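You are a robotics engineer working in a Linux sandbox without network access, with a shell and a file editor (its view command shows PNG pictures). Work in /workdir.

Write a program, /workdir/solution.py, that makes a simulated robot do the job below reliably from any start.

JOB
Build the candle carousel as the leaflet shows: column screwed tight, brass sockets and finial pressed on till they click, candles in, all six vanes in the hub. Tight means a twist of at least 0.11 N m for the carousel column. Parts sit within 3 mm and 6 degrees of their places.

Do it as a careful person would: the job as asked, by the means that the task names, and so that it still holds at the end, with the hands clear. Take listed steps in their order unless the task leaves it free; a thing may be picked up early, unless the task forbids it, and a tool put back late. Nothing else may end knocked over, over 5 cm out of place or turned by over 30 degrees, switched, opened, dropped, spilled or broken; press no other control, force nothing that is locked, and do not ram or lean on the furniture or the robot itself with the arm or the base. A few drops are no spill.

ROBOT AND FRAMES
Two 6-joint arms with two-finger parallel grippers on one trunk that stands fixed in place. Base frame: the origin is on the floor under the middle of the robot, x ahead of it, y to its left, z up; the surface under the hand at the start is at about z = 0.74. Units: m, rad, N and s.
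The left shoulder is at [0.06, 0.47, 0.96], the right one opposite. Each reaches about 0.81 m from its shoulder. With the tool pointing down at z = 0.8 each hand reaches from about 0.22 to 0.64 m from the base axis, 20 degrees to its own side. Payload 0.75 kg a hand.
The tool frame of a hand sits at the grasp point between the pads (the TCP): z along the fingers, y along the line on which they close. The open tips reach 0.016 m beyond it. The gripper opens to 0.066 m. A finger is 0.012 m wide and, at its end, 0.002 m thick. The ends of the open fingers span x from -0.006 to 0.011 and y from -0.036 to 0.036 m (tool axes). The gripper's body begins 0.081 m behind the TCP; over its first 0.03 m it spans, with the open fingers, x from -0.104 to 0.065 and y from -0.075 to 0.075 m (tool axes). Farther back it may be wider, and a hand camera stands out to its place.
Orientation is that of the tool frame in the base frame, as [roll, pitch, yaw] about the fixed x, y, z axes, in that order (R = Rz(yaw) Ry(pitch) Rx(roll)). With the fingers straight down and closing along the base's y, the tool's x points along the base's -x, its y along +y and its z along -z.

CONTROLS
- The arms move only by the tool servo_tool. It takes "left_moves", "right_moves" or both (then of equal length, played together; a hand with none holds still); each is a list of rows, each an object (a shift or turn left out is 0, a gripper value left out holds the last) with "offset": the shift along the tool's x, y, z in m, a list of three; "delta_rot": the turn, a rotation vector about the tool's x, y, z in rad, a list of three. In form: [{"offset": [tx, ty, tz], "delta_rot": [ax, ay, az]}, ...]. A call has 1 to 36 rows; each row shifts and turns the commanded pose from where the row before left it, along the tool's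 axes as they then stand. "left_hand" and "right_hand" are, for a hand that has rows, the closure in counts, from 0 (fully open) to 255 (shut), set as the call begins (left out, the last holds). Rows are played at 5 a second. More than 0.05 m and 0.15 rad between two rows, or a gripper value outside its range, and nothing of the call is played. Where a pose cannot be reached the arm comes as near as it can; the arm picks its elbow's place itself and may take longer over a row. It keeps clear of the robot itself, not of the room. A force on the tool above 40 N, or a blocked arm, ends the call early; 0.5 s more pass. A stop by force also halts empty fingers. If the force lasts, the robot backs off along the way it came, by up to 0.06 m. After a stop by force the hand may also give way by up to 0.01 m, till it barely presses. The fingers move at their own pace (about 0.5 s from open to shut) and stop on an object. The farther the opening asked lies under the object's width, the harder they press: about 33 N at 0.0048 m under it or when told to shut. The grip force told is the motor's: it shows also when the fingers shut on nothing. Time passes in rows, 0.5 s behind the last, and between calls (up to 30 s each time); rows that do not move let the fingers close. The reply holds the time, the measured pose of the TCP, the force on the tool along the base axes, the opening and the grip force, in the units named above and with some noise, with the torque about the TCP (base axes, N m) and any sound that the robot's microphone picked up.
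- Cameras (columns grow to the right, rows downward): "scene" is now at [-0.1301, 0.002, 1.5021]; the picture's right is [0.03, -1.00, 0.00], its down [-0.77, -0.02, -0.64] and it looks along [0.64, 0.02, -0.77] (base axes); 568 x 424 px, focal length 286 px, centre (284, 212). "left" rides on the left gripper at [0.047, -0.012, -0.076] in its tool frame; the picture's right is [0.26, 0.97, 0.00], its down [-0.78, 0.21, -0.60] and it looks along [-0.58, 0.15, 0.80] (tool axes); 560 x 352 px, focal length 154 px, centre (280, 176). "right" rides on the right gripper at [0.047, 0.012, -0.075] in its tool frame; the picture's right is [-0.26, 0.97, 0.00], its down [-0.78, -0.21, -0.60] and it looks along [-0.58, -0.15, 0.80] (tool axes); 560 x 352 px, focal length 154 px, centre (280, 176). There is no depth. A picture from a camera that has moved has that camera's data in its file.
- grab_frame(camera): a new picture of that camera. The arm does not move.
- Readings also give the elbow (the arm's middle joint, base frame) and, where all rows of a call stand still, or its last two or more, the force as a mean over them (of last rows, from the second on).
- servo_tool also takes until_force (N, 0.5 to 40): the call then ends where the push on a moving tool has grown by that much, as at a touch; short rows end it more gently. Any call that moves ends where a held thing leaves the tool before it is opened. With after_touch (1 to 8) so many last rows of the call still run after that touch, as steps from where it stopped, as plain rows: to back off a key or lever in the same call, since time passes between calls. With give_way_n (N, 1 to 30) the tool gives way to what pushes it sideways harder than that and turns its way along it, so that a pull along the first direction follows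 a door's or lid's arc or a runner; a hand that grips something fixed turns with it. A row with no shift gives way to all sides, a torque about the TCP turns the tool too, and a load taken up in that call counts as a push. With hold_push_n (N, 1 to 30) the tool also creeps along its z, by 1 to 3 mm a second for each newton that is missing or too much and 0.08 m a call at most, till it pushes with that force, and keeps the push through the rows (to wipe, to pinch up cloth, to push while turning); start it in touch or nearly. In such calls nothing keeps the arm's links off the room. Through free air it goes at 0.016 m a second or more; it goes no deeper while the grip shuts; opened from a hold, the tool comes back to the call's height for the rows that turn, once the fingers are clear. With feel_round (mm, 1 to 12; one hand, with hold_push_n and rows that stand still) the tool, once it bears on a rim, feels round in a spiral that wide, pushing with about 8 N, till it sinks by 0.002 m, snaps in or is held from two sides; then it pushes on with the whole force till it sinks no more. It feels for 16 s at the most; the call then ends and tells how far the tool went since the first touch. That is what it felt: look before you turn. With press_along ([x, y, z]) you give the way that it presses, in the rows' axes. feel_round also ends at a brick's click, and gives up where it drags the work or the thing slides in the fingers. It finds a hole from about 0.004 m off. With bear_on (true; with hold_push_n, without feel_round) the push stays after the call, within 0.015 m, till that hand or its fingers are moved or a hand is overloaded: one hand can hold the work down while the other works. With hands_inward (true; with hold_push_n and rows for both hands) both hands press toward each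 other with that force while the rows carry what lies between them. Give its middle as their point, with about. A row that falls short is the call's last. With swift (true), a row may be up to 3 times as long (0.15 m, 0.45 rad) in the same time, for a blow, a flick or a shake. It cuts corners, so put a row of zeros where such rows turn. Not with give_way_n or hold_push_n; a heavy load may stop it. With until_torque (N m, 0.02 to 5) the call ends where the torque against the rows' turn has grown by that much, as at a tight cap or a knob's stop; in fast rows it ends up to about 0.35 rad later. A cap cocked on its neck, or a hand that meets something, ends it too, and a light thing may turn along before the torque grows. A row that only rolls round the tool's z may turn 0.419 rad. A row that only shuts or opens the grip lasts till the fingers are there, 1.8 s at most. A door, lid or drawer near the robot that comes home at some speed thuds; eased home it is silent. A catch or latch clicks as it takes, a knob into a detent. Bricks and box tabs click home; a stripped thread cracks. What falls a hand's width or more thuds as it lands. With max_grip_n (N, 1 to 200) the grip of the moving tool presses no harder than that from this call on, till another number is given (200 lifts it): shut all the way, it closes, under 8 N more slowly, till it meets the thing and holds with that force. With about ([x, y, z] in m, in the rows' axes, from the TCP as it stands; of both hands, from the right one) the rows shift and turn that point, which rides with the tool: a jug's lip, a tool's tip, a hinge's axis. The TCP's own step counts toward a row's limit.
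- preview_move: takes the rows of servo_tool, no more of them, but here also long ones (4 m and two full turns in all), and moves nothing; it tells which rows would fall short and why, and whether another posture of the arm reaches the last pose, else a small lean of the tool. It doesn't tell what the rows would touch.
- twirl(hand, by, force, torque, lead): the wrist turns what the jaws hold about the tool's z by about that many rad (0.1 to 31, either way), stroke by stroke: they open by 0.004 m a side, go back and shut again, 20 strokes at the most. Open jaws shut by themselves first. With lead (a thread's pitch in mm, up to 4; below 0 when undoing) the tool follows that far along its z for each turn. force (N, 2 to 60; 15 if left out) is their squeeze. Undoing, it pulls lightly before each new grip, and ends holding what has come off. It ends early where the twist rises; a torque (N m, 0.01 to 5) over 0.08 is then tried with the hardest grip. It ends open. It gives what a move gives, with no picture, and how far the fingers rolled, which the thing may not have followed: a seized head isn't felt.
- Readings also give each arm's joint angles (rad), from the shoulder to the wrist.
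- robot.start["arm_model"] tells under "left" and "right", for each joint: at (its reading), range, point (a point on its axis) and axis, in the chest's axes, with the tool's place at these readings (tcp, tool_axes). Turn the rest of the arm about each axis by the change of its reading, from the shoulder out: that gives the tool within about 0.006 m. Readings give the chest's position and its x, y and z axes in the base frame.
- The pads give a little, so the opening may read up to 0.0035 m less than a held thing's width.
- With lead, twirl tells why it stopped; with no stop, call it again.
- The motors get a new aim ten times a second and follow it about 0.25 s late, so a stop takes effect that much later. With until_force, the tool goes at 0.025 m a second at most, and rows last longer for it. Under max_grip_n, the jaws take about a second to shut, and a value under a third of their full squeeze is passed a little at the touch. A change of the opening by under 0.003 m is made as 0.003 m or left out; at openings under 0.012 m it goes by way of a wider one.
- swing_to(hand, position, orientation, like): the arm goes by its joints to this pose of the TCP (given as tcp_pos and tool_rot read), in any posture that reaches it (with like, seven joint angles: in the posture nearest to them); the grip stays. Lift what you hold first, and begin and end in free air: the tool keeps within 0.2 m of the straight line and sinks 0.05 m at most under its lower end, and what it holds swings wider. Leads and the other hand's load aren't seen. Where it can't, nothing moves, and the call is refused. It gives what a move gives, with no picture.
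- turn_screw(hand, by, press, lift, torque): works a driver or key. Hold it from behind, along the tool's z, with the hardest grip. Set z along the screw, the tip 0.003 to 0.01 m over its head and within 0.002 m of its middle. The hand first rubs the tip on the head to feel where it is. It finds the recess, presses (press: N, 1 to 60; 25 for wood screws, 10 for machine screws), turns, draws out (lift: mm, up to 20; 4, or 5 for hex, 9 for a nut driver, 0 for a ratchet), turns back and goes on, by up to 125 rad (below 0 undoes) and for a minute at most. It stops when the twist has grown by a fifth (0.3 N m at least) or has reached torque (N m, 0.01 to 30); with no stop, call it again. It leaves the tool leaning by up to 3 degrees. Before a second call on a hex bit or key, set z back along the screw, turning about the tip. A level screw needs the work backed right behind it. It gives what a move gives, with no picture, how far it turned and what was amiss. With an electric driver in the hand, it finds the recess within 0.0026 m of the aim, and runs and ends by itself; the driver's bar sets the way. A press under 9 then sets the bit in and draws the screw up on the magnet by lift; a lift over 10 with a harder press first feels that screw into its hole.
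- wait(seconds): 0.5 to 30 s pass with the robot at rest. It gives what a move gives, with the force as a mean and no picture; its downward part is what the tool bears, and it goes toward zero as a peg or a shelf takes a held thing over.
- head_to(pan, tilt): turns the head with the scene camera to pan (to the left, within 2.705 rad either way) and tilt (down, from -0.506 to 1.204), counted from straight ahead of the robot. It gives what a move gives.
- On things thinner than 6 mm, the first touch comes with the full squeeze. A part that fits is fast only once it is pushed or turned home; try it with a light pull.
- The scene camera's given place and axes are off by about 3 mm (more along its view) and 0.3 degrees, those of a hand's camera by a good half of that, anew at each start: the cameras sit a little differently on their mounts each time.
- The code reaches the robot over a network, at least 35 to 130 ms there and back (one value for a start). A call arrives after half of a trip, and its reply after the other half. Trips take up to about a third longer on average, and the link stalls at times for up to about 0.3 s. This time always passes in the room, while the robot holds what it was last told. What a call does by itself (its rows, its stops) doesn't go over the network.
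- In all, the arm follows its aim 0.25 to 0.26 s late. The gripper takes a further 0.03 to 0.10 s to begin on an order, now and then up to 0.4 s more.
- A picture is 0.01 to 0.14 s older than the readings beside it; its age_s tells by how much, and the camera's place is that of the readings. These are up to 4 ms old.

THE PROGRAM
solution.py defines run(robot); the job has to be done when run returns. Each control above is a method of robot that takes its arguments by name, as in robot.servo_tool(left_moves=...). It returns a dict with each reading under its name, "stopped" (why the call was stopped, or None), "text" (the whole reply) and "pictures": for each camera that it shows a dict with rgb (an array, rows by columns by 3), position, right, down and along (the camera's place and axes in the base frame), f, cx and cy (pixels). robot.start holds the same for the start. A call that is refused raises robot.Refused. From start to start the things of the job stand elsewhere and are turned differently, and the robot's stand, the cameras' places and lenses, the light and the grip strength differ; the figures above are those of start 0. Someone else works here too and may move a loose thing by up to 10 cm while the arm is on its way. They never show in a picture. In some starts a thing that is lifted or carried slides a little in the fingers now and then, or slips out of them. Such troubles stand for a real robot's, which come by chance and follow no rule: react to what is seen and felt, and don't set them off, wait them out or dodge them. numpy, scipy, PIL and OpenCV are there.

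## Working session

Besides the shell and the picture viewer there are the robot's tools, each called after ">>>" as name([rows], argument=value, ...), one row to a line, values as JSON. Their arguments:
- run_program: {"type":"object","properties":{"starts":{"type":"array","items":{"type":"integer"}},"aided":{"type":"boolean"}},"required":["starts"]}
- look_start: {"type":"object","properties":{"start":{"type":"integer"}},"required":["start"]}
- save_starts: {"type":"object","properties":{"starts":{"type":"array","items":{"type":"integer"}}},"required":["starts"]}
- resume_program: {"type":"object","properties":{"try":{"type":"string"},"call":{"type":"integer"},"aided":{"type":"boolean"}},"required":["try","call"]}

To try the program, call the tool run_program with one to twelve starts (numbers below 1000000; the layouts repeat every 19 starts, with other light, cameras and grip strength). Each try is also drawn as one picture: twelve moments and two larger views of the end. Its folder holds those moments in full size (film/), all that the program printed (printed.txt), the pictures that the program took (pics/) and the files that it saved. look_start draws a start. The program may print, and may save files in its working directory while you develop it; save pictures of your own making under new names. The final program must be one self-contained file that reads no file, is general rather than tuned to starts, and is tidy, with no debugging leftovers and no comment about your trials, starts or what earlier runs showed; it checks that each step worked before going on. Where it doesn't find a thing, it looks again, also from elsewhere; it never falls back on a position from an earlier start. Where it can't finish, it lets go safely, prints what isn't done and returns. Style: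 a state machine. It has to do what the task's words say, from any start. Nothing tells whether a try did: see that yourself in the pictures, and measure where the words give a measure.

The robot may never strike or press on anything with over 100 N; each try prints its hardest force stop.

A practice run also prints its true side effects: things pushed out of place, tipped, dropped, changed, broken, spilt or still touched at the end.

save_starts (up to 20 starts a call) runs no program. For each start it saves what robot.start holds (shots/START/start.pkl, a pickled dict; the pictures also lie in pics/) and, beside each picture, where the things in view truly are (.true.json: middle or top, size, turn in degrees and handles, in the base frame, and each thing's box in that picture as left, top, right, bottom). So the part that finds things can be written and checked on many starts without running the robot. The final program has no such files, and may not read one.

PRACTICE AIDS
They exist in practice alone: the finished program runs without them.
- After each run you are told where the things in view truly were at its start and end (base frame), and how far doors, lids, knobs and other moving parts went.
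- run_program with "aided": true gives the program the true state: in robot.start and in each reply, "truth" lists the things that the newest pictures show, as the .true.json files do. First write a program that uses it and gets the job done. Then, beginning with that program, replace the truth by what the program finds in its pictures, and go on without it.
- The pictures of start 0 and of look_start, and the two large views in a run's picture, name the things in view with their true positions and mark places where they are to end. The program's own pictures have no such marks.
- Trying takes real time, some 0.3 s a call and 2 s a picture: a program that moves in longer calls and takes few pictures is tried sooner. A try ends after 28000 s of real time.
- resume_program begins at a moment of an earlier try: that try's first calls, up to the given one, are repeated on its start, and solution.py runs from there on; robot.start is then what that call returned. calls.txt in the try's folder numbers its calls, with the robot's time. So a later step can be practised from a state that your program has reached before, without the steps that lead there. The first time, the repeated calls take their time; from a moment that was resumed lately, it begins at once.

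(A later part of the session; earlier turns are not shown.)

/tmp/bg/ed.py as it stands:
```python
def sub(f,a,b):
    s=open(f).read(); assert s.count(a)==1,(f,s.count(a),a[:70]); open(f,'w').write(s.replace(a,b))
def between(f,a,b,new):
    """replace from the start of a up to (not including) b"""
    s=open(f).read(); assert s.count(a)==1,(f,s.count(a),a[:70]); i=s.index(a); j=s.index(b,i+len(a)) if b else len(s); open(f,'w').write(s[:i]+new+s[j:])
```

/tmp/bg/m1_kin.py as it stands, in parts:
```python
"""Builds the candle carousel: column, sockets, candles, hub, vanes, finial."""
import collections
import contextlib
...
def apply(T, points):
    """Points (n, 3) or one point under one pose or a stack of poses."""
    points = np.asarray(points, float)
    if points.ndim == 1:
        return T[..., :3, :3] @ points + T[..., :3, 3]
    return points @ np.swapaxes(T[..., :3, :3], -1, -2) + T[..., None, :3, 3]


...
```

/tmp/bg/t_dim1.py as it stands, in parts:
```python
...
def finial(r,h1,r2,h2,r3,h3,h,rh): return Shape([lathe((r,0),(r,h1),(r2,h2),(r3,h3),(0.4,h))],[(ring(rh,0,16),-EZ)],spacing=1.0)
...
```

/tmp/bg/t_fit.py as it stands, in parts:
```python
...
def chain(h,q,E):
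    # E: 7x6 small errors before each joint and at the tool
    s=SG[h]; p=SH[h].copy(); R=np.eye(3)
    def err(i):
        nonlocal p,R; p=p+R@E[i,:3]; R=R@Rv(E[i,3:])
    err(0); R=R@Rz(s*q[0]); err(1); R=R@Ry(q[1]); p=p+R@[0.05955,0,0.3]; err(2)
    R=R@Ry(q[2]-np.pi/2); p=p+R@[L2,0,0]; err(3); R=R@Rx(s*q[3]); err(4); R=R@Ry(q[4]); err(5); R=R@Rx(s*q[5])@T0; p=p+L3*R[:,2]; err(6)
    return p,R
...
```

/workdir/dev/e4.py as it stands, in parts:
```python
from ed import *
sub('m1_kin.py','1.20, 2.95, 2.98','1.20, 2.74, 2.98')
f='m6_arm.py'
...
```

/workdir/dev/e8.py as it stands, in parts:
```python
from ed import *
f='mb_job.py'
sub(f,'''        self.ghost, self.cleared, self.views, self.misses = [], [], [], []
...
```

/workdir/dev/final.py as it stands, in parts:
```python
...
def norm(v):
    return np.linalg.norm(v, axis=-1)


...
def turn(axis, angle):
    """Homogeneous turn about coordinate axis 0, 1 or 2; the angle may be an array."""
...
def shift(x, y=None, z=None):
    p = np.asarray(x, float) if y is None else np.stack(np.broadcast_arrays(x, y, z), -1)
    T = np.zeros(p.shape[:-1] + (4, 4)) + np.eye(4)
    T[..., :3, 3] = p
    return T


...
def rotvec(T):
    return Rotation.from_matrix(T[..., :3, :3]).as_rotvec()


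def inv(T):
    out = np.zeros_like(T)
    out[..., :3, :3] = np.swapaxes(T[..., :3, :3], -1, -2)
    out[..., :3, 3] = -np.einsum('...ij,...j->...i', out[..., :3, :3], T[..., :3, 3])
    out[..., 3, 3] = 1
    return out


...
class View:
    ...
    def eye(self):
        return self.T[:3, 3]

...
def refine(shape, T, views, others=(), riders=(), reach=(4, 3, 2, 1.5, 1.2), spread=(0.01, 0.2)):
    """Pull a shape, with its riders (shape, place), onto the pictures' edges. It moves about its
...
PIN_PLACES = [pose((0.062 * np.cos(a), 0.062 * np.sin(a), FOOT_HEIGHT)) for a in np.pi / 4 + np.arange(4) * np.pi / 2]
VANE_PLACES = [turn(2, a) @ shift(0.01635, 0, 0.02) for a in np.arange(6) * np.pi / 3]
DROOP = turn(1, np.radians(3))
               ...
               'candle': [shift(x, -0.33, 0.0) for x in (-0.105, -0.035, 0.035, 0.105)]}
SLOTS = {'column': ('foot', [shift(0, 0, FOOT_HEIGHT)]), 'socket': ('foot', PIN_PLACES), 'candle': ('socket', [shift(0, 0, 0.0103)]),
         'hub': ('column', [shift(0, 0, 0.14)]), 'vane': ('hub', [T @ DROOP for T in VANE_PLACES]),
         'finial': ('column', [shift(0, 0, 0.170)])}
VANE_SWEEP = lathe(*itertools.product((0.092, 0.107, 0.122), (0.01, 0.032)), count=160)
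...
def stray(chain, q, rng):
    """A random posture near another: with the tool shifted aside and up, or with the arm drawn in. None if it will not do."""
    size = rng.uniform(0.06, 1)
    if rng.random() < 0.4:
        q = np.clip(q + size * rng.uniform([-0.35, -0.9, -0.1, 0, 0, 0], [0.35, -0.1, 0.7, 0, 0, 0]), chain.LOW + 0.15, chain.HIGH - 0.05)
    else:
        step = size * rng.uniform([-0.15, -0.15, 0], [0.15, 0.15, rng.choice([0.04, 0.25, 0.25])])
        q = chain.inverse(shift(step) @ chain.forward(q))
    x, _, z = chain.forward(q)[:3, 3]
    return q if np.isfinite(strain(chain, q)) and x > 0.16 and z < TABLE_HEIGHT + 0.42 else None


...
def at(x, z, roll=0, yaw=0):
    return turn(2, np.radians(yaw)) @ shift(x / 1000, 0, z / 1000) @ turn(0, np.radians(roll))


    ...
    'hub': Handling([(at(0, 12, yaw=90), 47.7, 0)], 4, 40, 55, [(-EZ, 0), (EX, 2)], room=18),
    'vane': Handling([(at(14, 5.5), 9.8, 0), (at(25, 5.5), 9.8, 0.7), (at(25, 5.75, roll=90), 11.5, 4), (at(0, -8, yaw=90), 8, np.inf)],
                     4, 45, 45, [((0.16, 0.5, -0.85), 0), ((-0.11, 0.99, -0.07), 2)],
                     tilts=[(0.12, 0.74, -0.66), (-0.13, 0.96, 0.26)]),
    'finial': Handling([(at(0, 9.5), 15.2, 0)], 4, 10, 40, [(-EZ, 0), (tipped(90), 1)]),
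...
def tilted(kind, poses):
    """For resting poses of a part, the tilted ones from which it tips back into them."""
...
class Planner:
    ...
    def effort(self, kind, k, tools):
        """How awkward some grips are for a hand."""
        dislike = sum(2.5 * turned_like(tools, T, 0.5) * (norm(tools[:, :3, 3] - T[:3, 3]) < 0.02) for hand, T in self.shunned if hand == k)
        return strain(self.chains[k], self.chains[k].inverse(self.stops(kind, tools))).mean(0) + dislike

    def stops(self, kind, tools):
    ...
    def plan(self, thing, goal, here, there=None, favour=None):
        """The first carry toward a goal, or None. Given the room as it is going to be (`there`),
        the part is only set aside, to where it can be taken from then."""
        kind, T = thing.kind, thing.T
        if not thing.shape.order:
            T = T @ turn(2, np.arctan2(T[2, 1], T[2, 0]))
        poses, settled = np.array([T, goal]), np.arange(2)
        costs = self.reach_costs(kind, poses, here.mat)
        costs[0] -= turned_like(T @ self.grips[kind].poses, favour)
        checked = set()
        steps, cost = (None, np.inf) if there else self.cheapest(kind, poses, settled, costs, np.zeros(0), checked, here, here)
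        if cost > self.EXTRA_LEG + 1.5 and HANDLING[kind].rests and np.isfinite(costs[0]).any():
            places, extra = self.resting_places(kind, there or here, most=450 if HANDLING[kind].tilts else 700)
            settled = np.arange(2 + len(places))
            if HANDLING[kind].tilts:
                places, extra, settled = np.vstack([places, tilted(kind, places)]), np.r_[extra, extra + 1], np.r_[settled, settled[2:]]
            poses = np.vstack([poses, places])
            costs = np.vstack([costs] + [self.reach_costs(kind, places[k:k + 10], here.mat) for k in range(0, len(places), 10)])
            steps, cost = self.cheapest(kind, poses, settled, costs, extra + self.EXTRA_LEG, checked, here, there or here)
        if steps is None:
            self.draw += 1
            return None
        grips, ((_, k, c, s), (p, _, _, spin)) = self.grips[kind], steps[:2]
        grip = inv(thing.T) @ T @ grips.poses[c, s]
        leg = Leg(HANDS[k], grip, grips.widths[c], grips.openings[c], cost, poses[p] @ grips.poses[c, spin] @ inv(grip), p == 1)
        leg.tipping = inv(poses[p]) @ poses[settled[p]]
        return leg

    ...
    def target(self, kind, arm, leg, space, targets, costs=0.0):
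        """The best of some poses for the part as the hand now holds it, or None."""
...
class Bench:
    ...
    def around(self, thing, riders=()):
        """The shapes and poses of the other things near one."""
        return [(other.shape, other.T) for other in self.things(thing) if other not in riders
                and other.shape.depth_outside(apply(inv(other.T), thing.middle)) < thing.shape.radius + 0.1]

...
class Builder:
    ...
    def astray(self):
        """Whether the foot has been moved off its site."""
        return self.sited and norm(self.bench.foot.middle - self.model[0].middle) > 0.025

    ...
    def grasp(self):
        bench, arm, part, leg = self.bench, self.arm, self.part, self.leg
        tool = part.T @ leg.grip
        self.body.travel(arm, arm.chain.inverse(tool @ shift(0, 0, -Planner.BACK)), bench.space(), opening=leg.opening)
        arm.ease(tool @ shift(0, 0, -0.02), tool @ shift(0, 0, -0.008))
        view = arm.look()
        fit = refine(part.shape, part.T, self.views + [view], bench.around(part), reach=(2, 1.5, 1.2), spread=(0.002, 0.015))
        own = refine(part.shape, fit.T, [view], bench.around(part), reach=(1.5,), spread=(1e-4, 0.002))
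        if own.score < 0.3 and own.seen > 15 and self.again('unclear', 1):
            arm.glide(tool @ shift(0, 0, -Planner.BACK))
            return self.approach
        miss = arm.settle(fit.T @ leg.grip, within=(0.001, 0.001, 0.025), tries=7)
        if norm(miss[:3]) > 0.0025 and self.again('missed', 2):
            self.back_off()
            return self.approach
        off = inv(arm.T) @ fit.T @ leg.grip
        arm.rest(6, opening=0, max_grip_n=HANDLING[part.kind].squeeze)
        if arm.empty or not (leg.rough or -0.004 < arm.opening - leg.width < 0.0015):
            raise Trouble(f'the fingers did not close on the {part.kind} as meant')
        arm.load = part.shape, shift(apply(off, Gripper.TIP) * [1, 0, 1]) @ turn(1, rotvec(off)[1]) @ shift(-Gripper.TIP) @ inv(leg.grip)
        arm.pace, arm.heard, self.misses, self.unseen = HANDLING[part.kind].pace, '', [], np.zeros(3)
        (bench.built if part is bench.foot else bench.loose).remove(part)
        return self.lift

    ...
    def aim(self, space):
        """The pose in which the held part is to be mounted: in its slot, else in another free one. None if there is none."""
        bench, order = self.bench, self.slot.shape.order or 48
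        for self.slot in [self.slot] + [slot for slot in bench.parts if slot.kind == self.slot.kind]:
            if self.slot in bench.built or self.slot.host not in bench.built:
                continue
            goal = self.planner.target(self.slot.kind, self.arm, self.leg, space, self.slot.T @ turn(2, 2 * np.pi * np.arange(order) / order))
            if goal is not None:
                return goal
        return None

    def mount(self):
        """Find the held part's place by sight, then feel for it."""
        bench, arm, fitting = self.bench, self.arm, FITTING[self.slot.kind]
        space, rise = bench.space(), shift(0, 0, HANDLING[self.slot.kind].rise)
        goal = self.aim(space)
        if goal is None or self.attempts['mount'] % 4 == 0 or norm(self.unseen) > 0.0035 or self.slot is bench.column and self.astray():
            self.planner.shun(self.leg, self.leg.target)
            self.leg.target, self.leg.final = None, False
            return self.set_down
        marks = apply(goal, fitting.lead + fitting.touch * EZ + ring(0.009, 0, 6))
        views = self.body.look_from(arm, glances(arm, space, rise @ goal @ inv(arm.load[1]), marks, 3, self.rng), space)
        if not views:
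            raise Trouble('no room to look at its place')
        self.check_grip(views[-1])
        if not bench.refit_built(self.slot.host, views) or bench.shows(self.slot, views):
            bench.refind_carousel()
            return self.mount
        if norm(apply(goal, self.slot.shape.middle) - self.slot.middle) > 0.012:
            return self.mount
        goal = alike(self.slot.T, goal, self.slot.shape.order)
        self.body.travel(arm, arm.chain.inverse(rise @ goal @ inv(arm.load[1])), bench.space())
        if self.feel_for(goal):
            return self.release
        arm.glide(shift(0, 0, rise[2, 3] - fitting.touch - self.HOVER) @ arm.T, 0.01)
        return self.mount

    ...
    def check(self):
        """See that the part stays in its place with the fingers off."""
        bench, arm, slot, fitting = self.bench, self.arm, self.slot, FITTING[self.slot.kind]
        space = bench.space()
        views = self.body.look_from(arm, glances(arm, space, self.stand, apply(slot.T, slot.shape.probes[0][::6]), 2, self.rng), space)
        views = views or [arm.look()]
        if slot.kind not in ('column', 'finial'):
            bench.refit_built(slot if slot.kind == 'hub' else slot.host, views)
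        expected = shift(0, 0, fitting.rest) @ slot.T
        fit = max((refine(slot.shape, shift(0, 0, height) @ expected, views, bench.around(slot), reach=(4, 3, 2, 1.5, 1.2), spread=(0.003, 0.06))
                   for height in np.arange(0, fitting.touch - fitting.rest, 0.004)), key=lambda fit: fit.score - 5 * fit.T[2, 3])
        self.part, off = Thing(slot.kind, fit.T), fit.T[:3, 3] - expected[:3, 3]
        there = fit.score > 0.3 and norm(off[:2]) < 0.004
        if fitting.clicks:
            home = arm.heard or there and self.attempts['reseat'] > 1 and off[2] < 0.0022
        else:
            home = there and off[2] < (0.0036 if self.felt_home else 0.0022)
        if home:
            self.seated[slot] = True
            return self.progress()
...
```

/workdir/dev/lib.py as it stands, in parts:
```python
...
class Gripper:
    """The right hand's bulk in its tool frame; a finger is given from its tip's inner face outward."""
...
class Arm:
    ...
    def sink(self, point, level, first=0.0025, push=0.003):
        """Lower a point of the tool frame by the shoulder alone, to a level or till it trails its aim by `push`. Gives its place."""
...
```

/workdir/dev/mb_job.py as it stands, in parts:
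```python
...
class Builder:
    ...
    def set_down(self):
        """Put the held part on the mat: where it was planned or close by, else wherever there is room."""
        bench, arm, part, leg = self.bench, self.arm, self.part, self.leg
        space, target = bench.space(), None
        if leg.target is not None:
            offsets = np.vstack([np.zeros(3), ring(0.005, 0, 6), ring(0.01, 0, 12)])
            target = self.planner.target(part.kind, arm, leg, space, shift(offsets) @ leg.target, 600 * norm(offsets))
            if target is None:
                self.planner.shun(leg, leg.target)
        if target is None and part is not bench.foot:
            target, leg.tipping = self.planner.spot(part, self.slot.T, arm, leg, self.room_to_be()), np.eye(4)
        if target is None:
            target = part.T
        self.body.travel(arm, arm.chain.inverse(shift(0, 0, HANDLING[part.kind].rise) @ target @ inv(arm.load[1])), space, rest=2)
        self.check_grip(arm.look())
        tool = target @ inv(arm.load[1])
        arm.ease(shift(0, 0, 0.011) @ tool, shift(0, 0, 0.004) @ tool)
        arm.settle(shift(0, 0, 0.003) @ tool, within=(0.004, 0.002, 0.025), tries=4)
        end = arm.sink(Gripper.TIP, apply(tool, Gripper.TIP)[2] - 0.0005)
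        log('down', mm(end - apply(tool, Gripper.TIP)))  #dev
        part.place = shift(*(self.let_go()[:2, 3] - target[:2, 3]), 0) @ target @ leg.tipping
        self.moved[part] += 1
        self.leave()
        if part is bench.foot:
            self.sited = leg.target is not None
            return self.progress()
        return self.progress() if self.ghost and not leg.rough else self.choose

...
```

```bash
cd /workdir/dev; python3 - <<'E'
from ed import *
sub('m1_kin.py','''"""Builds the candle carousel: column, sockets, candles, hub, vanes, finial."""
''','''"""Builds the candle carousel in the leaflet's order: column, sockets, candles, hub, vanes, finial.

The state machine is the class Builder at the end. Its main ways are:

    survey -> choose                            calibrate the arms by sight and find the parts
    choose -> choose_site, clear_site           make room for the foot where one arm reaches all round it
    choose -> approach -> grasp -> lift         take a part
    lift   -> set_down -> choose                put it down for a better grip, or for the other hand
    lift   -> mount -> release -> check         put it in its place and see that it sits
    check  -> reseat -> check                   press home what sits high or has not clicked
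    choose -> straddle -> screw, turn_foot      tighten the column, or turn the carousel by it
    choose -> seek                              look again for a part that is not where it was
    choose -> inspect -> finish                 see that all is there, and take the hands away
    any    -> recover                           after a slip, a stop or a refusal

Lengths are in m and angles in rad, but the parts' shapes and some tables are in mm and degrees.
Poses are 4 x 4 matrices.
"""
''')
sub('mb_job.py','''        end = arm.sink(Gripper.TIP, apply(tool, Gripper.TIP)[2] - 0.0005)
        log('down', mm(end - apply(tool, Gripper.TIP)))  #dev
''','''        arm.sink(Gripper.TIP, apply(tool, Gripper.TIP)[2] - 0.0005)
        log('down', mm(apply(arm.T, Gripper.TIP) - apply(tool, Gripper.TIP)))  #dev
''')
E
./build.sh; awk 'length>135{print FILENAME": "FNR": "length}' m*_*.py; cat m3_shape.py
```

```text
  2724  17376 145481 final.py
1269:        r, g, b = (np.log(rgb + 10) - 0.3 * np.log(280 - rgb)).transpose(2, 0, 1)
m5_parts.py: 44: 136
m6_arm.py: 208: 158
m7_way.py: 18: 138
m9_plan.py: 35: 136
m9_plan.py: 108: 140
m9_plan.py: 168: 136
ma_bench.py: 177: 143
ma_bench.py: 191: 142
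mb_job.py: 111: 158
mb_job.py: 263: 137
mb_job.py: 299: 158
mb_job.py: 365: 142
mb_job.py: 375: 136
mb_job.py: 491: 145
mb_job.py: 493: 136
mb_job.py: 587: 141

# ------------------------------------------------------------------ shapes

def ring(radius, z, count=32, centre=(0.0, 0.0), phase=0.0):
    a = phase + 2 * np.pi * np.arange(count) / count
    return np.c_[centre[0] + radius * np.cos(a), centre[1] + radius * np.sin(a), np.full(count, float(z))]


def lathe(*profile, **options):
    """Corners of a convex turned piece, from (radius, z) pairs."""
    return np.vstack([ring(r, z, **options) for r, z in profile])


def box(xs, ys, zs):
    return np.array(list(itertools.product(xs, ys, zs)), float)


def planes_of(corners):
    equations = ConvexHull(corners).equations
    return equations[np.unique(equations.round(5) + 0.0, axis=0, return_index=True)[1]]


def ray_spans(planes, eye, rays):
    """Where the rays eye + t * ray enter and leave a convex piece."""
    room = -(planes[:, :3] @ eye + planes[:, 3])
    rate = rays @ planes[:, :3].T
    t = room / np.where(abs(rate) < 1e-12, 1e-12, rate)
    return np.where(rate < -1e-12, t, -np.inf).max(-1), np.where(rate >= -1e-12, t, np.inf).min(-1)


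class Field:
    """Signed distance to a set of convex pieces (m), tabulated out to a reach."""

    def __init__(self, pieces, step, reach):
        corners = np.vstack(pieces)
        self.low, self.step = corners.min(0) - reach, step
        solid = np.zeros(np.ceil((np.ptp(corners, axis=0) + 2 * reach) / step).astype(int) + 1, bool)
        for piece in pieces:
            block = tuple(slice(int(a), int(b) + 2) for a, b in zip(*(np.array([piece.min(0), piece.max(0)]) - self.low) / step))
            cells = np.moveaxis(np.mgrid[block], 0, -1) * step + self.low
            inside = np.ones(cells.shape[:-1], bool)
            for plane in planes_of(piece):
                inside &= cells @ plane[:3] + plane[3] < 0.45 * step
            solid[block] |= inside
        table = ndimage.distance_transform_edt(~solid) - np.maximum(ndimage.distance_transform_edt(solid) - 1, 0)
        self.table = np.minimum(table * step, reach).astype(np.float32)

    def __call__(self, points):
        index = [np.clip(((points[..., k] - self.low[k]) / self.step + 0.5).astype(np.int32), 0, n - 1)
                 for k, n in enumerate(self.table.shape)]
        return self.table[tuple(index)]


def skin(pieces, spacing):
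    """Points spread over the surfaces of convex pieces."""
    points = []
    for piece in pieces:
        for a, b, c in piece[ConvexHull(piece).simplices]:
            n = int(max(norm(b - a), norm(c - a), norm(c - b)) / spacing * 1.5) + 1
            i, j = np.nonzero(np.add.outer(np.arange(n + 1), np.arange(n + 1)) <= n)
            points.append(a + np.outer(i / n, b - a) + np.outer(j / n, c - a))
    points = np.vstack(list(pieces) + points)
    return points[np.unique(np.rint(points / spacing), axis=0, return_index=True)[1]]


class Shape:
    """Convex pieces (material, corners in mm) and the rims of holes, sampled along their edges.
    It looks the same at `order` turns about its z axis; at every turn if that is 0."""

    def __init__(self, pieces, rims=(), spacing=1.5, order=0):
        self.order = order
        self.pieces = [np.asarray(corners) / 1000 for _, corners in pieces]
        self.materials = [material for material, _ in pieces]
        self.planes = [planes_of(p) for p in self.pieces]
        self.corners = np.vstack(self.pieces)
        self.middle = (self.corners.min(0) + self.corners.max(0)) / 2
        self.radius = norm(self.corners - self.middle).max()
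        edges = []
        for k, piece in enumerate(self.pieces):
            hull = ConvexHull(piece)
            for i, j in zip(*np.nonzero(hull.neighbors > np.arange(len(hull.neighbors))[:, None])):
                n1, n2 = hull.equations[i, :3], hull.equations[hull.neighbors[i, j], :3]
                if n1 @ n2 < 0.99995:
                    edges.append((*piece[np.delete(hull.simplices[i], j)], n1, n2, k))
        for loop, normal in rims:
            loop = np.asarray(loop) / 1000
            edges += [(a, b, normal, normal, -1) for a, b in zip(loop, np.roll(loop, -1, 0))]
        rows, due = [], 0.5
        for a, b, n1, n2, k in edges:
            due += norm(b - a) * 1000 / spacing
            count, due = int(due), due % 1
            rows += [(*(a + (b - a) * (i + 0.5) / count), *unit(b - a), *n1, *n2, k) for i in range(count)]
        rows = np.array(rows)
        self.points, self.tangents, self.n1, self.n2 = np.split(rows[:, :12], 4, axis=1)
        self.owner = rows[:, 12].astype(int)
        self.crease = (np.sum(self.n1 * self.n2, 1) < 0.8) | (self.owner < 0)
        self.margin = 0.002 * spacing
        self.skin = skin(self.pieces, self.margin)

    def probes(self):
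        """Points just inside and just outside the edges, their materials and their signed weights."""
        out, names = unit(self.n1 + self.n2), np.array(self.materials)[self.owner]
        outside = self.points + 1.3 * self.margin * out
        fit = (self.owner >= 0) & names.astype(bool) & (self.depth_outside(outside) > 0.6 * self.margin)
        groups = [np.flatnonzero(fit & (names == name)) for name in sorted(set(names[fit]))]
        shares, count = np.sqrt([len(group) for group in groups]), 70 if self.radius < 0.1 else 300
        keep = np.concatenate([np.random.default_rng(0).choice(group, int(count * share / shares.sum()))
                               for group, share in zip(groups, shares)])
        return (np.vstack([(self.points - 0.7 * self.margin * out)[keep], outside[keep]]), np.tile(names[keep], 2),
                np.repeat([1, -1], len(keep)) / len(keep))

    def rests(self):
        """The directions (shape's frame) that can point down while it lies still on a level top."""
        planes, centre = planes_of(self.corners), np.argwhere(self.field.table <= 0).mean(0) * self.field.step + self.field.low
        feet = centre - planes[:, :3] * (planes @ np.r_[centre, 1])[:, None]
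        return planes[(feet @ planes[:, :3].T + planes[:, 3]).max(1) < 1e-6, :3]

    def field(self):
        return Field(self.pieces, max(0.001, self.radius / 50), 0.03)

    def outline(self, eye):
        """Edge samples seen from the eye (shape's frame): indices, outward ways, outer or not."""
        sight = eye - self.points
        front1, front2 = np.sum(self.n1 * sight, 1) > 0, np.sum(self.n2 * sight, 1) > 0
        index = np.flatnonzero((front1 != front2) | (self.crease & front1))
        outer = (front1 != front2)[index]
        out = unit(np.cross(self.tangents[index], sight[index]))
        out *= np.where(np.sum(out * (self.n1 + self.n2)[index], 1) < 0, -1, 1)[:, None]
        rays = self.points[index] + 1e-4 * out - eye
        slack = 4e-4 / norm(rays)
        seen = np.ones(len(index), bool)
        for k, planes in enumerate(self.planes):
            enter, leave = ray_spans(planes, eye, rays)
            hit = (enter < leave) & (leave > 0) & (self.owner[index] != k)
            seen &= ~(hit & (enter < 1 - slack))
            outer &= ~hit
        return index[seen], out[seen], outer[seen]

    def hides(self, T, eye, points):
        """Which base-frame points this shape at T hides from the eye."""
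        back = inv(T)
        eye = apply(back, eye)
        rays = apply(back, points) - eye
        along = np.clip((rays @ (self.middle - eye)) / np.sum(rays * rays, -1), 0, 1)
        near = np.flatnonzero(norm(eye + rays * along[:, None] - self.middle) < self.radius)
        hidden = np.zeros(len(rays), bool)
        for planes in self.planes if len(near) else ():
            enter, leave = ray_spans(planes, eye, rays[near])
            hidden[near] |= (enter < leave) & (leave > 0) & (enter < 1 - 6e-4 / norm(rays[near]))
        return hidden

    def depth_outside(self, points):
        """About how far points (shape's frame) lie outside it; below zero inside."""
        return np.min([(points @ p[:, :3].T + p[:, 3]).max(-1) for p in self.planes], 0)


# ------------------------------------------------------------ edge fitting

COLOUR_AXES = np.array([[0.3, 0.4, 0.3], [1.3, -1.3, 0.0], [0.6, 0.6, -1.2]], np.float32)


def smoothed(view, blur):
    if blur not in view.cache:
        view.cache[blur] = cv2.GaussianBlur(view.rgb.astype(np.float32) @ COLOUR_AXES.T, (0, 0), blur)
    return view.cache[blur]


def seen_edges(shape, T, view, others=(), most=160):
    """The shape's visible edge samples: places, pixels, pixel normals, weights and outer flags."""
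    index, out, outer = shape.outline(apply(inv(T), view.eye))
    keep = np.unique(np.linspace(0, len(index) - 1, min(most, len(index))).astype(int))
    index, out, outer = index[keep], out[keep], outer[keep]
    X = apply(T, shape.points[index])
    pixel, depth = view.project(X)
    along = view.project(X + 1e-4 * shape.tangents[index] @ T[:3, :3].T)[0] - pixel
    normal = unit(along[:, ::-1] * [1, -1])
    outward = view.project(X + 1e-4 * out @ T[:3, :3].T)[0] - pixel
    normal *= np.where(np.sum(normal * outward, 1) < 0, -1, 1)[:, None]
    good = view.sees(pixel, depth)
    for other, where in [*others, *view.hiders]:
        good &= ~other.hides(where, view.eye, X)
    weight = np.minimum(1, norm(along) * depth / (1e-4 * view.f)) * np.where(outer | (shape.owner[index] < 0), 1, 0.4)
    return X[good], pixel[good], normal[good], weight[good], outer[good]


def edge_strength(before, after):
    """Colour step between two samples, for the brightness there."""
    return norm(after - before) / (25 + 0.25 * (before[..., 0] + after[..., 0]))


def nearest_edges(view, pixel, normal, reach):
    """For each sample, the offset along its normal to the likeliest edge, and that edge's worth."""
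    steps = np.arange(-np.ceil(2 * reach) - 3, np.ceil(2 * reach) + 3.5) / 2
    side = normal[:, None, ::-1] * [0.7, -0.7]
    line = pixel[:, None] + steps[:, None] * normal[:, None]
    image = smoothed(view, 0.6)
    profile = (sample(image, line + side) + sample(image, line - side)) / 2
    slope = norm(profile[:, 3:] - profile[:, :-3])
    strength = edge_strength(profile[:, :-3], profile[:, 3:])[:, 1:-1]
    left, middle, right = slope[:, :-2], slope[:, 1:-1], slope[:, 2:]
    offset = steps[2:-3] + 0.25 + 0.25 * (left - right) / np.minimum(left - 2 * middle + right, -1e-6)
    worth = np.where((middle >= left) & (middle > right), strength ** 2 / (strength ** 2 + 0.22 ** 2), 0)
    best = np.arange(len(pixel)), (worth * np.exp(-(offset / reach) ** 2)).argmax(1)
    return np.clip(offset[best], -reach, reach), worth[best]


class Fit:
    """A pose with how well the pictures bear it out (0 to 1) and how much of it was seen."""

    def __init__(self, T, score, seen, information):
        self.T, self.score, self.seen, self.information = T, score, seen, information


def edge_terms(parts, centre, view, others, width):
    """Normal equations for shifting and turning (shape, pose) parts about a centre onto a view's
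    edges, and how much of their outline matches out of how much."""
    H, b, match = np.zeros((6, 6)), np.zeros(6), np.zeros(2)
    for k, (shape, T) in enumerate(parts):
        X, pixel, normal, weight, _ = seen_edges(shape, T, view, list(others) + parts[:k] + parts[k + 1:])
        if len(X) < 4:
            continue
        offset, worth = nearest_edges(view, pixel, normal, width)
        depth = (X - view.eye) @ view.T[:3, 2]
        slope = (pixel - view.centre) / view.f
        push = (np.c_[normal, -np.sum(normal * slope, 1)] * (view.f / depth)[:, None]) @ view.T[:3, :3].T
        J = np.c_[push, np.cross(X - centre, push)]
        weight = weight * min(1.0, np.ptp(pixel, axis=0).sum() * 2.0 / len(X))
        w = weight * worth / (1 + (offset / (0.45 * width)) ** 2) / (0.8 * width) ** 2
        H += (J.T * w) @ J
        b += J.T @ (w * offset)
        match += np.sum(weight * worth * np.exp(-(offset / 0.9) ** 2)), weight.sum()
    return H, b, match


def refine(shape, T, views, others=(), riders=(), reach=(4, 3, 2, 1.5, 1.2), spread=(0.01, 0.2)):
    """Pull a shape, with its riders (shape, place), onto the pictures' edges. It moves about its
    middle; `spread` (m and rad, one figure each or one for each base axis) holds it to the first guess."""
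    first, stiffness = T, np.diag(np.repeat(spread, 6 // len(spread)) ** -2.0)
    for step, width in enumerate(tuple(reach) + (reach[-1],)):
        centre, parts = apply(T, shape.middle), [(shape, T)] + [(rider, T @ place) for rider, place in riders]
        H, b, (hit, total) = map(sum, zip(*(edge_terms(parts, centre, view, others, width) for view in views)))
        if step == len(reach):
            return Fit(T, hit / (total + 1e-6), total, H)
        away = np.r_[centre - apply(first, shape.middle), rotvec(T @ inv(first))]
        move = np.linalg.solve(H + stiffness, b - stiffness @ away)
        T = shift(move[:3]) @ turned(T, move[3:], centre)


def polish(rig, views, bodies):
    """Calibrate further on the edges of level bodies: things that lie at a known height."""
    first, prior = rig.errors(), 0.15 * rig.information + np.diag(rig.SPREAD ** -2)
    stiffness = np.diag(np.array([0.05, 0.05, 0.0003, 0.0003, 0.0003, 0.2]) ** -2)
    heights = [body[0].T[2, 3] for body in bodies]
    for width in (10, 8, 6, 5, 4, 3, 2.5, 2, 1.5, 1.5, 1.2, 1.2):
        shifts, turns = rig.rates(views)
        H, b, terms = prior.copy(), prior @ (first - rig.errors()), []
        for body, height in zip(bodies, heights):
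            T = body[0].T
            own, mixed = stiffness.copy(), np.zeros((6, len(first)))
            pull = stiffness @ np.r_[0, 0, height - T[2, 3], arc(T[:3, 2], EZ)]
            for view, d_eye, d_turn in zip(views, shifts, turns):
                Hv, bv, _ = edge_terms([(thing.shape, thing.T) for thing in body], T[:3, 3], view, (), width)
                D = -np.c_[d_eye + np.cross(d_turn, T[:3, 3] - view.eye), d_turn].T
                own, mixed, pull = own + Hv, mixed + Hv @ D, pull + bv
                H, b = H + D.T @ Hv @ D, b + D.T @ bv
            terms.append(np.linalg.solve(own, np.c_[pull, mixed]))
            H, b = H - mixed.T @ terms[-1][:, 1:], b - mixed.T @ terms[-1][:, 0]
        change = np.linalg.solve(H, b)
        rig.adopt(rig.errors() + change, views)
        for body, term in zip(bodies, terms):
            move = term[:, 0] - term[:, 1:] @ change
            body[0].place = shift(move[:3]) @ turned(body[0].T, move[3:])
```

```bash
cd /workdir/dev; cat m8_find.py
```

```text
# ----------------------------------------------------------- finding things

class Palette:
    """Tells materials apart by tone: log brightness, redness and blueness against the mat's."""

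    TONES = {'green': ((-0.1, -0.03, -0.01), (0.17, 0.04, 0.03)), 'wood': ((-0.25, 0.36, -0.05), (0.38, 0.075, 0.08)),
             'dark': ((-1.1, 0.32, 0.28), (0.33, 0.075, 0.06)), 'red': ((-1.42, 1.33, 1.16), (0.35, 0.33, 0.26)),
             'brass': ((-0.44, 0.34, -0.6), (0.6, 0.13, 0.27)), 'cream': ((0.56, 0.03, 0.1), (0.15, 0.055, 0.055)),
             'table': ((0.0, 0.23, 0.02), (0.23, 0.06, 0.05)), 'other': ((-1.0, 0.0, 0.2), (1.8, 0.5, 0.5))}
    NAMES = list(TONES)[:6]
    SHEAR = np.array([[1, 0, 0], [0.11, 1, 0], [0, 0.7, 1]], np.float32)

    def __init__(self):
        self.cast, self.ground = {}, None

    @staticmethod
    def tones(view):
        rgb = cv2.GaussianBlur(view.rgb.astype(np.float32), (0, 0), 0.6)
        r, g, b = (np.log(rgb + 10) - 0.3 * np.log(280 - rgb)).transpose(2, 0, 1)
        return np.dstack([g, r - g, b - g])

    def ground_tones(self, view, tones, half):
        pixel, depth = view.project(apply(self.ground, box(*np.linspace(-half, half, 40).T, (0,))))
        return sample(tones, pixel[view.sees(pixel, depth)])

    def balance(self, views, ground):
        """Learn each camera's colour cast from its pictures of the mat, which lies at a pose."""
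        self.ground = ground
        for camera in {view.camera for view in views}:
            tones = np.vstack([self.ground_tones(v, self.tones(v), 0.9 * MAT_HALF) for v in views if v.camera == camera])
            self.cast[camera] = np.median(tones[:, 1:], 0)
        for view in views:
            view.cache.pop('materials', None)

    def materials(self, view):
        """Each pixel's likelihood (0 to 255) of showing each material."""
        if 'materials' not in view.cache:
            tones = self.tones(view)
            ground = self.ground_tones(view, tones, MAT_HALF + 0.04)
            level = np.percentile(ground[:, 0] if len(ground) > 40 else tones[np.isinf(view.near), 0], 60)
            tones = (tones - np.r_[level, self.cast[view.camera]].astype(np.float32)) @ self.SHEAR.T
            odds = np.dstack([(1 + np.square((tones - mean) / spread) @ np.ones(3, np.float32) / 6) ** -4.5 / spread.prod()
                              for mean, spread in np.array(list(self.TONES.values()), np.float32)])
            view.cache['materials'] = (255 * odds[..., :6] / odds.sum(-1, keepdims=True)).astype(np.uint8)
        return view.cache['materials']

    def agreement(self, views, points, known=()):
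        """How well the views agree that each point is of each material (0 to 1), leaving known things aside."""
        points = points.astype(np.float32)
        total, weight = np.zeros((len(points), 6), np.float32), np.full((len(points), 6), 0.03, np.float32)
        for view in views:
            local = (points - view.eye.astype(np.float32)) @ view.T[:3, :3].astype(np.float32)
            pixel = local[:, :2] * (np.float32(view.f) / np.maximum(local[:, 2:], 1e-3)) + view.centre.astype(np.float32)
            seen = np.flatnonzero(view.sees(pixel, local[:, 2]))
            free = np.ones((6,) + view.near.shape, np.uint8)
            for thing in known:
                for piece, name in zip(thing.shape.pieces, thing.shape.materials):
                    corners, depth = view.project(apply(thing.T, piece))
                    if name and depth.min() > 0.01:
                        outline, layer = cv2.convexHull(np.rint(corners).astype(np.int32)), free[self.NAMES.index(name)]
                        cv2.polylines(cv2.fillConvexPoly(layer, outline, 0), [outline], True, 0, 3)
            u, v = np.rint(pixel[seen]).astype(int).T
            worth = (view.f / 700) ** 2 / np.maximum(np.square(local[seen]).sum(1, keepdims=True), 0.03)
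            total[seen] += sample(self.materials(view), pixel[seen]) * free[:, v, u].T * worth
            weight[seen] += (155 + 100 * free[:, v, u].T) * worth
        return np.square(total / weight)


class Volume:
    """For each cell of a box, how well the views agree that it holds each material."""

    def __init__(self, palette, views, low, high, step, known=()):
        self.low, self.step = np.asarray(low, float), step
        size = np.rint((np.asarray(high) - self.low) / step).astype(int) + 1
        self.cells = (np.indices(size).reshape(3, -1).T * step + self.low).astype(np.float32)
        self.table = palette.agreement(views, self.cells, known).reshape(*size, 6)

    def near(self, shape, T, margin):
        near = np.flatnonzero(np.all(abs(self.cells - apply(T, shape.middle)) < shape.radius + margin, 1))
        return near[shape.depth_outside(apply(inv(T), self.cells[near])) < margin]

    def match(self, shape, poses):
        """How much more of the shape's materials there is just inside it than just outside."""
        points, names, weights = shape.probes
        index = np.rint((apply(poses, points) - self.low) / self.step).astype(int)
        cells = np.ravel_multi_index(np.moveaxis(index, -1, 0), self.table.shape[:3], mode='clip')
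        return self.table.reshape(-1, 6)[cells, [Palette.NAMES.index(name) for name in names]] @ weights


def best_views(views, points, count):
    """The views that show some points in most detail."""
    worth = [np.mean(view.sees(*view.project(points)) * (view.f / norm(points - view.eye)) ** 2) for view in views]
    return [views[k] for k in np.argsort(worth)[::-1][:count] if worth[k] > 0]


class Silhouettes:
    """Cut-outs of the views around one place, to compare with a shape's silhouettes."""

    def __init__(self, palette, views, shape, centre, others, reach):
        self.shape, self.size = shape, int(np.clip(2 * reach / 0.0009, 60, 130))
        self.names = sorted(set(filter(None, shape.materials)))
        size, layers, lenses, tiles = self.size, [Palette.NAMES.index(name) for name in self.names], [], []
        for view in views:
            T, f = pose(view.eye, arc(EZ, unit(centre - view.eye))), size / 2 * norm(centre - view.eye) / reach
            lenses.append(np.array([[f, 0, size / 2, 0], [0, f, size / 2, 0], [0, 0, 1, 0]]) @ inv(T))
            rays = np.dstack([*(np.indices((size, size))[::-1] - size / 2) / f, np.ones((size, size))])
            pixel, depth = view.project(apply(T, rays * norm(centre - view.eye)))
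            colour = [sample(smoothed(view, 0.6), pixel + step) for step in ((-.8, 0), (.8, 0), (0, -.8), (0, .8))]
            edges = edge_strength(*colour[:2]) ** 2 + edge_strength(*colour[2:]) ** 2
            tiles.append((*sample(palette.materials(view), pixel).transpose(2, 0, 1)[layers] / 255,
                          edges / (edges + 0.25 ** 2), view.sees(pixel, depth)))
        *shown, edges, seen = np.swapaxes(tiles, 0, 1)
        self.lenses, self.canvas = np.array(lenses), np.zeros(np.shape(shown), np.uint8)
        for other, T in others:
            self.draw([(self.names.index(name), self.pixels(piece, T[None])[0])
                       for piece, name in zip(other.pieces, other.materials) if name in self.names])
        weight = seen * (self.canvas == 0)
        shown = shown - np.sum(shown * weight, (2, 3), keepdims=True) / (weight.sum((2, 3), keepdims=True) + 1)
        self.image = np.stack([shown * weight, edges * weight, weight], -1).astype(np.float32).reshape(-1, size, 3)

    def pixels(self, corners, poses):
        p = np.c_[corners, np.ones(len(corners))] @ np.swapaxes(self.lenses @ poses[:, None], -1, -2)
        return np.clip(8 * p[..., :2] / np.maximum(p[..., 2:], 0.01), -9999, 9999).astype(np.int32, order='C')

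    def draw(self, pieces):
        for layer, outlines in pieces:
            for tile, corners in zip(self.canvas[layer], outlines):
                cv2.fillConvexPoly(tile, cv2.convexHull(corners), 1, cv2.LINE_8, 3)

    def match(self, poses):
        """How well the pictures show the shape's materials over its silhouettes and edges around them (0 to 1)."""
        pieces = [(self.names.index(name), self.pixels(piece[::1 + len(piece) // 48], poses))
                  for piece, name in zip(self.shape.pieces, self.shape.materials) if name]
        scores, whole = [], np.sum(self.image[..., 0] ** 2) + 1e-6
        for k in range(len(poses)):
            self.canvas[:] = 0
            self.draw([(layer, outlines[k]) for layer, outlines in pieces])
            mask = self.canvas.reshape(-1, self.size)
            shown, _, weight, _ = cv2.mean(self.image, mask)
            _, edges, rim, _ = cv2.mean(self.image, mask - cv2.erode(mask, None))
            scores.append(0.6 * shown * np.sqrt(cv2.countNonZero(mask) / (weight + 1e-6) / whole) + 0.4 * edges / (rim + 0.05))
        return np.array(scores)


def climb(poses, judge, centre, spread, rng, counts, trials):
    """Improve many poses by trial, going on with fewer and fewer of the best. `judge` mends and scores them."""
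    poses, scores = judge(poses)
    for k, count in enumerate(counts):
        keep = np.argsort(-scores)[:count]
        poses, scores = poses[keep], scores[keep]
        for _ in range(max(1, trials // len(keep))):
            change = rng.normal(size=(len(keep), 6)) * (rng.random((len(keep), 6)) < 0.5) * spread * 0.35 ** (k / len(counts))
            middle = apply(poses, centre)
            tried, tried_scores = judge(pose(middle + change[:, :3], change[:, 3:]) @ shift(-middle) @ poses)
            better = tried_scores > scores
            poses[better], scores[better] = tried[better], tried_scores[better]
    return poses[np.argsort(-scores)]


def distinct(shape, poses, angle):
    """The first of each group of poses that are turned alike."""
    keys = poses[:, :3, 2]
    if shape.order:
        spin = shape.order * np.arctan2(poses[:, 1, 0], poses[:, 0, 0])
        keys = np.c_[keys, np.cos(spin) / shape.order, np.sin(spin) / shape.order]
    kept = []
    while len(poses):
        kept.append(poses[0])
        apart = norm(keys - keys[0]) > angle
        poses, keys = poses[apart], keys[apart]
    return np.array(kept)


def find_level(palette, views, shape, guess, reach, spin, rng):
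    """A fit for a big level thing, within a reach (x, y) and a turn of a guess."""
    corners, margin = apply(guess, shape.corners), np.r_[np.add(reach, 0.05), 0]
    volume = Volume(palette, views, corners.min(0) - margin, corners.max(0) + margin, 0.007 + 0.015 * shape.radius)
    fits = []
    for x, y, yaw in rng.uniform(-1, 1, (4, 3, 1500)) * np.r_[reach, spin][:, None]:
        T = climb(guess @ shift(x, y, 0) @ turn(2, yaw), lambda poses: (poses, volume.match(shape, poses)),
                  np.zeros(3), np.array([0.03, 0.03, 0, 0, 0, min(spin, 0.06)]), rng, [100, 30, 10], 500)[0]
        fits.append(refine(shape, T, views, reach=(10, 8, 6, 4, 3, 2, 1.5), spread=(0.02, 0.02, 1e-4, 1e-4, 1e-4, 0.1)))
        fits[-1].worth = fits[-1].score + volume.match(shape, T[None])[0]
    return max(fits, key=lambda fit: fit.worth)


def turn_to_pins(palette, views, T):
    """The foot's pose, turned about its axis to where the brass of its pins shows."""
    brass = palette.agreement(views, apply(T, ring(62, 22, 180) / 1000))[:, Palette.NAMES.index('brass')]
    brass = ndimage.gaussian_filter1d(np.sqrt(brass).reshape(4, -1).sum(0), 1.0, mode='wrap')
    return T @ turn(2, brass.argmax() * np.pi / 90 - np.pi / 4)


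def find_held(shape, held, lens, down):
    """A fit for a part between the fingers (tool's frame), which may have slid, most likely downward, or pivoted there.
    The highlights on brass can look like a pivot, so those light parts are taken to slide only."""
    def fit_from(T):
        spread = (0.0005, 0.0001, 0.0005, 0.003, 0.003, 0.003) if shiny else (0.001, 0.0001, 0.001, 0.003, 0.02, 0.003)
        return refine(shape, T, [lens], reach=(4, 3, 2, 1.5, 1.2), spread=spread)

    def worth(fit):
        slide = apply(fit.T @ inv(held), pads) - pads
        return fit.score - 10 * abs(slide @ down) - 35 * norm(np.cross(slide, down)) - 0.2 * norm(rotvec(fit.T @ inv(held)))

    shiny, pads, down = shape.materials[0] == 'brass', Gripper.TIP - 0.004 * EZ, unit(down * [1, 0, 1])
    pivots = shift(pads) @ turn(1, np.radians(np.outer((-1, 1), (3, 6, 10, 14, 18, 24, 30)).ravel())) @ shift(-pads)
    slides = shift(box((-0.006, -0.003, 0, 0.002, 0.004, 0.006, 0.009), (-0.003, 0, 0.003), (0,)) @ [down, np.cross(down, EY), EY])
    best, margin = fit_from(held), 0.04 if shape.radius > 0.03 else 0.14
    for _ in range(3):
        other = max(map(fit_from, (slides if shiny else np.vstack([pivots, slides])) @ best.T), key=worth)
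        if worth(other) < worth(best) + margin:
            break
        best, margin = other, 0.02
    return best


def credible(shape):
    """The worth from which a fit counts as a part. Big shapes are less often matched by chance."""
    return 0.78 if shape.radius > 0.045 else 0.9


class Search:
    """Looks for parts that lie about within a box."""

    def __init__(self, palette, views, mat, known, low, high, rng):
        self.palette, self.views, self.mat, self.rng = palette, views, mat, rng
        self.volume, self.known = Volume(palette, views, low, high, 0.003, known), []
        self.foot = next(thing.middle[:2] for thing in known if thing.kind == 'foot')
        for thing in known:
            self.explain(thing.shape, thing.T)

    def explain(self, shape, T):
        self.volume.table.reshape(-1, 6)[self.volume.near(shape, T, 0.005)] = 0
        self.known.append((shape, T))

    def grounded(self, shape, poses, float_up_to):
        points = apply(poses, shape.skin[::len(shape.skin) // 150 + 1])
        gap = np.min(heights(self.mat.T, points) - FOOT_HEIGHT * (norm(points[..., :2] - self.foot) < FOOT_RADIUS), 1)
        lift = np.clip(gap, 0, float_up_to)
        return shift(0, 0, lift - gap) @ poses

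    def guesses(self, shape, cells, counts):
        """Poses in which the shape might rest with its main material at the cells, the likeliest first."""
        def judge(poses):
            poses = self.grounded(shape, poses, 0)
            return poses, self.volume.match(shape, poses)

        rng, hull = self.rng, ConvexHull(shape.corners)
        a, b, c = np.moveaxis(shape.corners[hull.simplices], 1, 0)
        area = norm(np.cross(b - a, c - a))
        down = hull.equations[rng.choice(len(area), len(cells), p=area / area.sum()), :3]
        down[::8] = -EZ
        poses = turn(2, rng.uniform(0, 2 * np.pi, len(cells))) @ laid(down)
        points, names, weights = shape.probes
        inner = rng.choice(points[(weights > 0) & (names == shape.materials[0])], len(cells))
        poses = shift(cells - np.einsum('nij,nj->ni', poses[:, :3, :3], inner)) @ poses
        spread = np.array([0.007, 0.007, 0, 0, 0, 0.007 / shape.radius + 0.07])
        return climb(poses, judge, shape.middle, spread, rng, counts, 3000)

    def leads(self, shape):
        """Cells of one place after another where the part may be, the likeliest first."""
        volume = self.volume
        for _ in range(30):
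            mass = volume.table[..., Palette.NAMES.index(shape.materials[0])].astype(float)
            mass = np.maximum(mass - ndimage.uniform_filter(mass, (25, 25, 1)), 0).ravel() ** 2 + 1e-12
            if mass.max() < 0.002:
                return
            best = self.guesses(shape, volume.cells[self.rng.choice(len(mass), 6000, p=mass / mass.sum())], [2000, 1000, 300])[0]
            near = volume.near(shape, best, 0.012)
            if len(near):
                yield volume.cells[self.rng.choice(near, 1500, p=mass[near] / mass[near].sum())]
                volume.table.reshape(-1, 6)[near] *= 0.55

    def apart(self, fit):
        """Whether a fit keeps out of the known things, and they out of it."""
        def inside(a, A, b, B):
            return np.mean(b.depth_outside(apply(inv(B) @ A, a.skin)) < 0.001)

        own = SHAPES[fit.kind], fit.T
        return all(max(inside(*own, *other), inside(*other, *own)) < 0.35 for other in self.known)

    def find(self, kinds, seeds=()):
        """Fits for as many of these kinds of part (all of one material) as can be seen.
        The slim finial also fits within a socket's outline, so it has to match clearly better."""
        wanted, found, doubtful = list(kinds), [], []

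        def accept(fit, least):
            if fit.kind in wanted and fit.worth > least and self.apart(fit):
                wanted.remove(fit.kind)
                found.append(fit)
                self.explain(SHAPES[fit.kind], fit.T)

        for kind, T in seeds:
            if self.volume.match(SHAPES[kind], T[None])[0] > 0.08:
                accept(self.fit(kind, T[None], ()), 1.1)
        for cells in itertools.islice(self.leads(SHAPES[kinds[0]]), len(wanted) + 8 if wanted else 0):
            fits = [self.fit(kind, self.guesses(SHAPES[kind], cells, [1000, 700, 500, 500])) for kind in sorted(set(kinds))]
            doubtful.append(max(fits, key=lambda fit: fit.worth - 0.18 * (fit.kind == 'finial')))
            accept(doubtful[-1], 1.15)
            if not wanted:
                break
        for fit in sorted(doubtful, key=lambda fit: -fit.worth):
            accept(fit, credible(SHAPES[fit.kind]) + 0.02)
        return found

    def fit(self, kind, poses, counts=(30, 20, 12, 8, 6)):
        """The pose near some rough ones that the pictures bear out best."""
        def likely(poses):
            return silhouettes.match(poses) - 3 * (apply(poses, shape.middle)[:, 2] - centre[2]) - 0.03 * (poses[:, 2, 2] < -0.7)

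        def judge(poses):
            poses = self.grounded(shape, poses, 0.016)
            return poses, likely(poses)

        shape, widths = SHAPES[kind], (3, 2.5, 2, 1.5, 1.2)
        centre, reach = apply(poses[0], shape.middle), 1.25 * shape.radius + 0.01
        poses = distinct(shape, poses[norm(apply(poses, shape.middle) - centre) < shape.radius], 0.15)[:100]
        views = best_views(self.views, apply(poses[0], shape.probes[0]), 9)
        near = [(other, T) for other, T in self.known if other.depth_outside(apply(inv(T), centre)) < reach + 0.03]
        silhouettes = Silhouettes(self.palette, views, shape, centre, near, reach)
        spread = np.repeat([0.003, 0.08 + 0.003 / shape.radius], 3)
        upright = shift(centre - shape.middle) @ turn(2, np.arange(6) * 0.17)
        upright = climb(upright, judge, shape.middle, spread * [1, 1, 1, 0, 0, 1], self.rng, (6, 3, 2), 24)[0]
        poses = distinct(shape, climb(poses, judge, shape.middle, spread, self.rng, counts, 130), 0.06)[:4]
        fits = [refine(shape, T, views, near, reach=widths) for T in poses]
        for T in [max(fits, key=lambda fit: fit.score).T, upright]:
            down = shape.rests[np.argmin(shape.rests @ T[2, :3])]
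            T = self.grounded(shape, turned(T, arc(T[:3, :3] @ down, -EZ), apply(T, shape.middle))[None], 0.016)[0]
            fits.append(refine(shape, T, views, near, reach=widths, spread=(0.01, 0.01, 0.01, 0.01, 0.01, 0.2)))
        for fit, cover in zip(fits, likely(np.array([fit.T for fit in fits]))):
            fit.kind, fit.worth = kind, fit.score + cover
        return max(fits, key=lambda fit: fit.worth + 0.02 * (fit in fits[len(poses):]))
```

```bash
cd /workdir/dev; cp final.py /tmp/before.py; python3 - <<'E'
from ed import *
sub('m5_parts.py',""" 'socket': ('foot', PIN_PLACES), 'candle': ('socket', [shift(0, 0, 0.0103)]),
         'hub': ('column', [shift(0, 0, 0.14)]), 'vane': ('hub', [T @ DROOP for T in VANE_PLACES]),
         'finial':""",""" 'socket': ('foot', PIN_PLACES),
         'candle': ('socket', [shift(0, 0, 0.0103)]), 'hub': ('column', [shift(0, 0, 0.14)]),
         'vane': ('hub', [T @ DROOP for T in VANE_PLACES]), 'finial':""")
sub('m7_way.py',"""        q = np.clip(q + size * rng.uniform([-0.35, -0.9, -0.1, 0, 0, 0], [0.35, -0.1, 0.7, 0, 0, 0]), chain.LOW + 0.15, chain.HIGH - 0.05)
""","""        q = np.clip(q + size * rng.uniform([-0.35, -0.9, -0.1, 0, 0, 0], [0.35, -0.1, 0.7, 0, 0, 0]),
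                    chain.LOW + 0.15, chain.HIGH - 0.05)
""")
sub('m9_plan.py',""" (at(25, 5.75, roll=90), 11.5, 4), (at(0, -8, yaw=90), 8, np.inf)],
""",""" (at(25, 5.75, roll=90), 11.5, 4),
                      (at(0, -8, yaw=90), 8, np.inf)],
""")
sub('m9_plan.py',""" < 0.02) for hand, T in self.shunned if hand == k)
""",""" < 0.02)
                      for hand, T in self.shunned if hand == k)
""")
sub('m9_plan.py',"""                places, extra, settled = np.vstack([places, tilted(kind, places)]), np.r_[extra, extra + 1], np.r_[settled, settled[2:]]
""","""                places = np.vstack([places, tilted(kind, places)])
                extra, settled = np.r_[extra, extra + 1], np.r_[settled, settled[2:]]
""")
sub('mb_job.py',"""        arm.load = part.shape, shift(apply(off, Gripper.TIP) * [1, 0, 1]) @ turn(1, rotvec(off)[1]) @ shift(-Gripper.TIP) @ inv(leg.grip)
""","""        centred = shift(apply(off, Gripper.TIP) * [1, 0, 1]) @ turn(1, rotvec(off)[1]) @ shift(-Gripper.TIP)
        arm.load = part.shape, centred @ inv(leg.grip)
""")
sub('mb_job.py',"""            goal = self.planner.target(self.slot.kind, self.arm, self.leg, space, self.slot.T @ turn(2, 2 * np.pi * np.arange(order) / order))
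""","""            poses = self.slot.T @ turn(2, 2 * np.pi * np.arange(order) / order)
            goal = self.planner.target(self.slot.kind, self.arm, self.leg, space, poses)
""")
sub('mb_job.py',"""        if goal is None or self.attempts['mount'] % 4 == 0 or norm(self.unseen) > 0.0035 or self.slot is bench.column and self.astray():
""","""        badly_held = goal is None or self.attempts['mount'] % 4 == 0 or norm(self.unseen) > 0.0035
        if badly_held or self.slot is bench.column and self.astray():
""")
sub('mb_job.py',"""        fit = max((refine(slot.shape, shift(0, 0, height) @ expected, views, bench.around(slot), reach=(4, 3, 2, 1.5, 1.2), spread=(0.003, 0.06))
                   for height in np.arange(0, fitting.touch - fitting.rest, 0.004)), key=lambda fit: fit.score - 5 * fit.T[2, 3])
""","""        fits = [refine(slot.shape, T, views, bench.around(slot), spread=(0.003, 0.06))
                for T in shift(0, 0, np.arange(0, fitting.touch - fitting.rest, 0.004)) @ expected]
        fit = max(fits, key=lambda fit: fit.score - 5 * fit.T[2, 3])
""")
E
./build.sh; diff /tmp/before.py final.py | grep -c '^>'; awk 'length>135' final.py | wc -l; timeout 200 python3 t_sim.py 5 100 1; python3 -c "
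from final import *
print((shift(0,0,np.arange(0,.0103,.004))@np.eye(4))[:,2,3])"; mkdir -p bak/057; cp m*_*.py hooks.py final.py bak/057; cp final.py ../solution.py; pkill -f "seq 1 900"
```

```text
  2732  17384 145625 final.py
1270:        r, g, b = (np.log(rgb + 10) - 0.3 * np.log(280 - rgb)).transpose(2, 0, 1)
20
1
ok   5 30s 33 [TURN] [drop t90] 
[0.    0.004 0.008]
```

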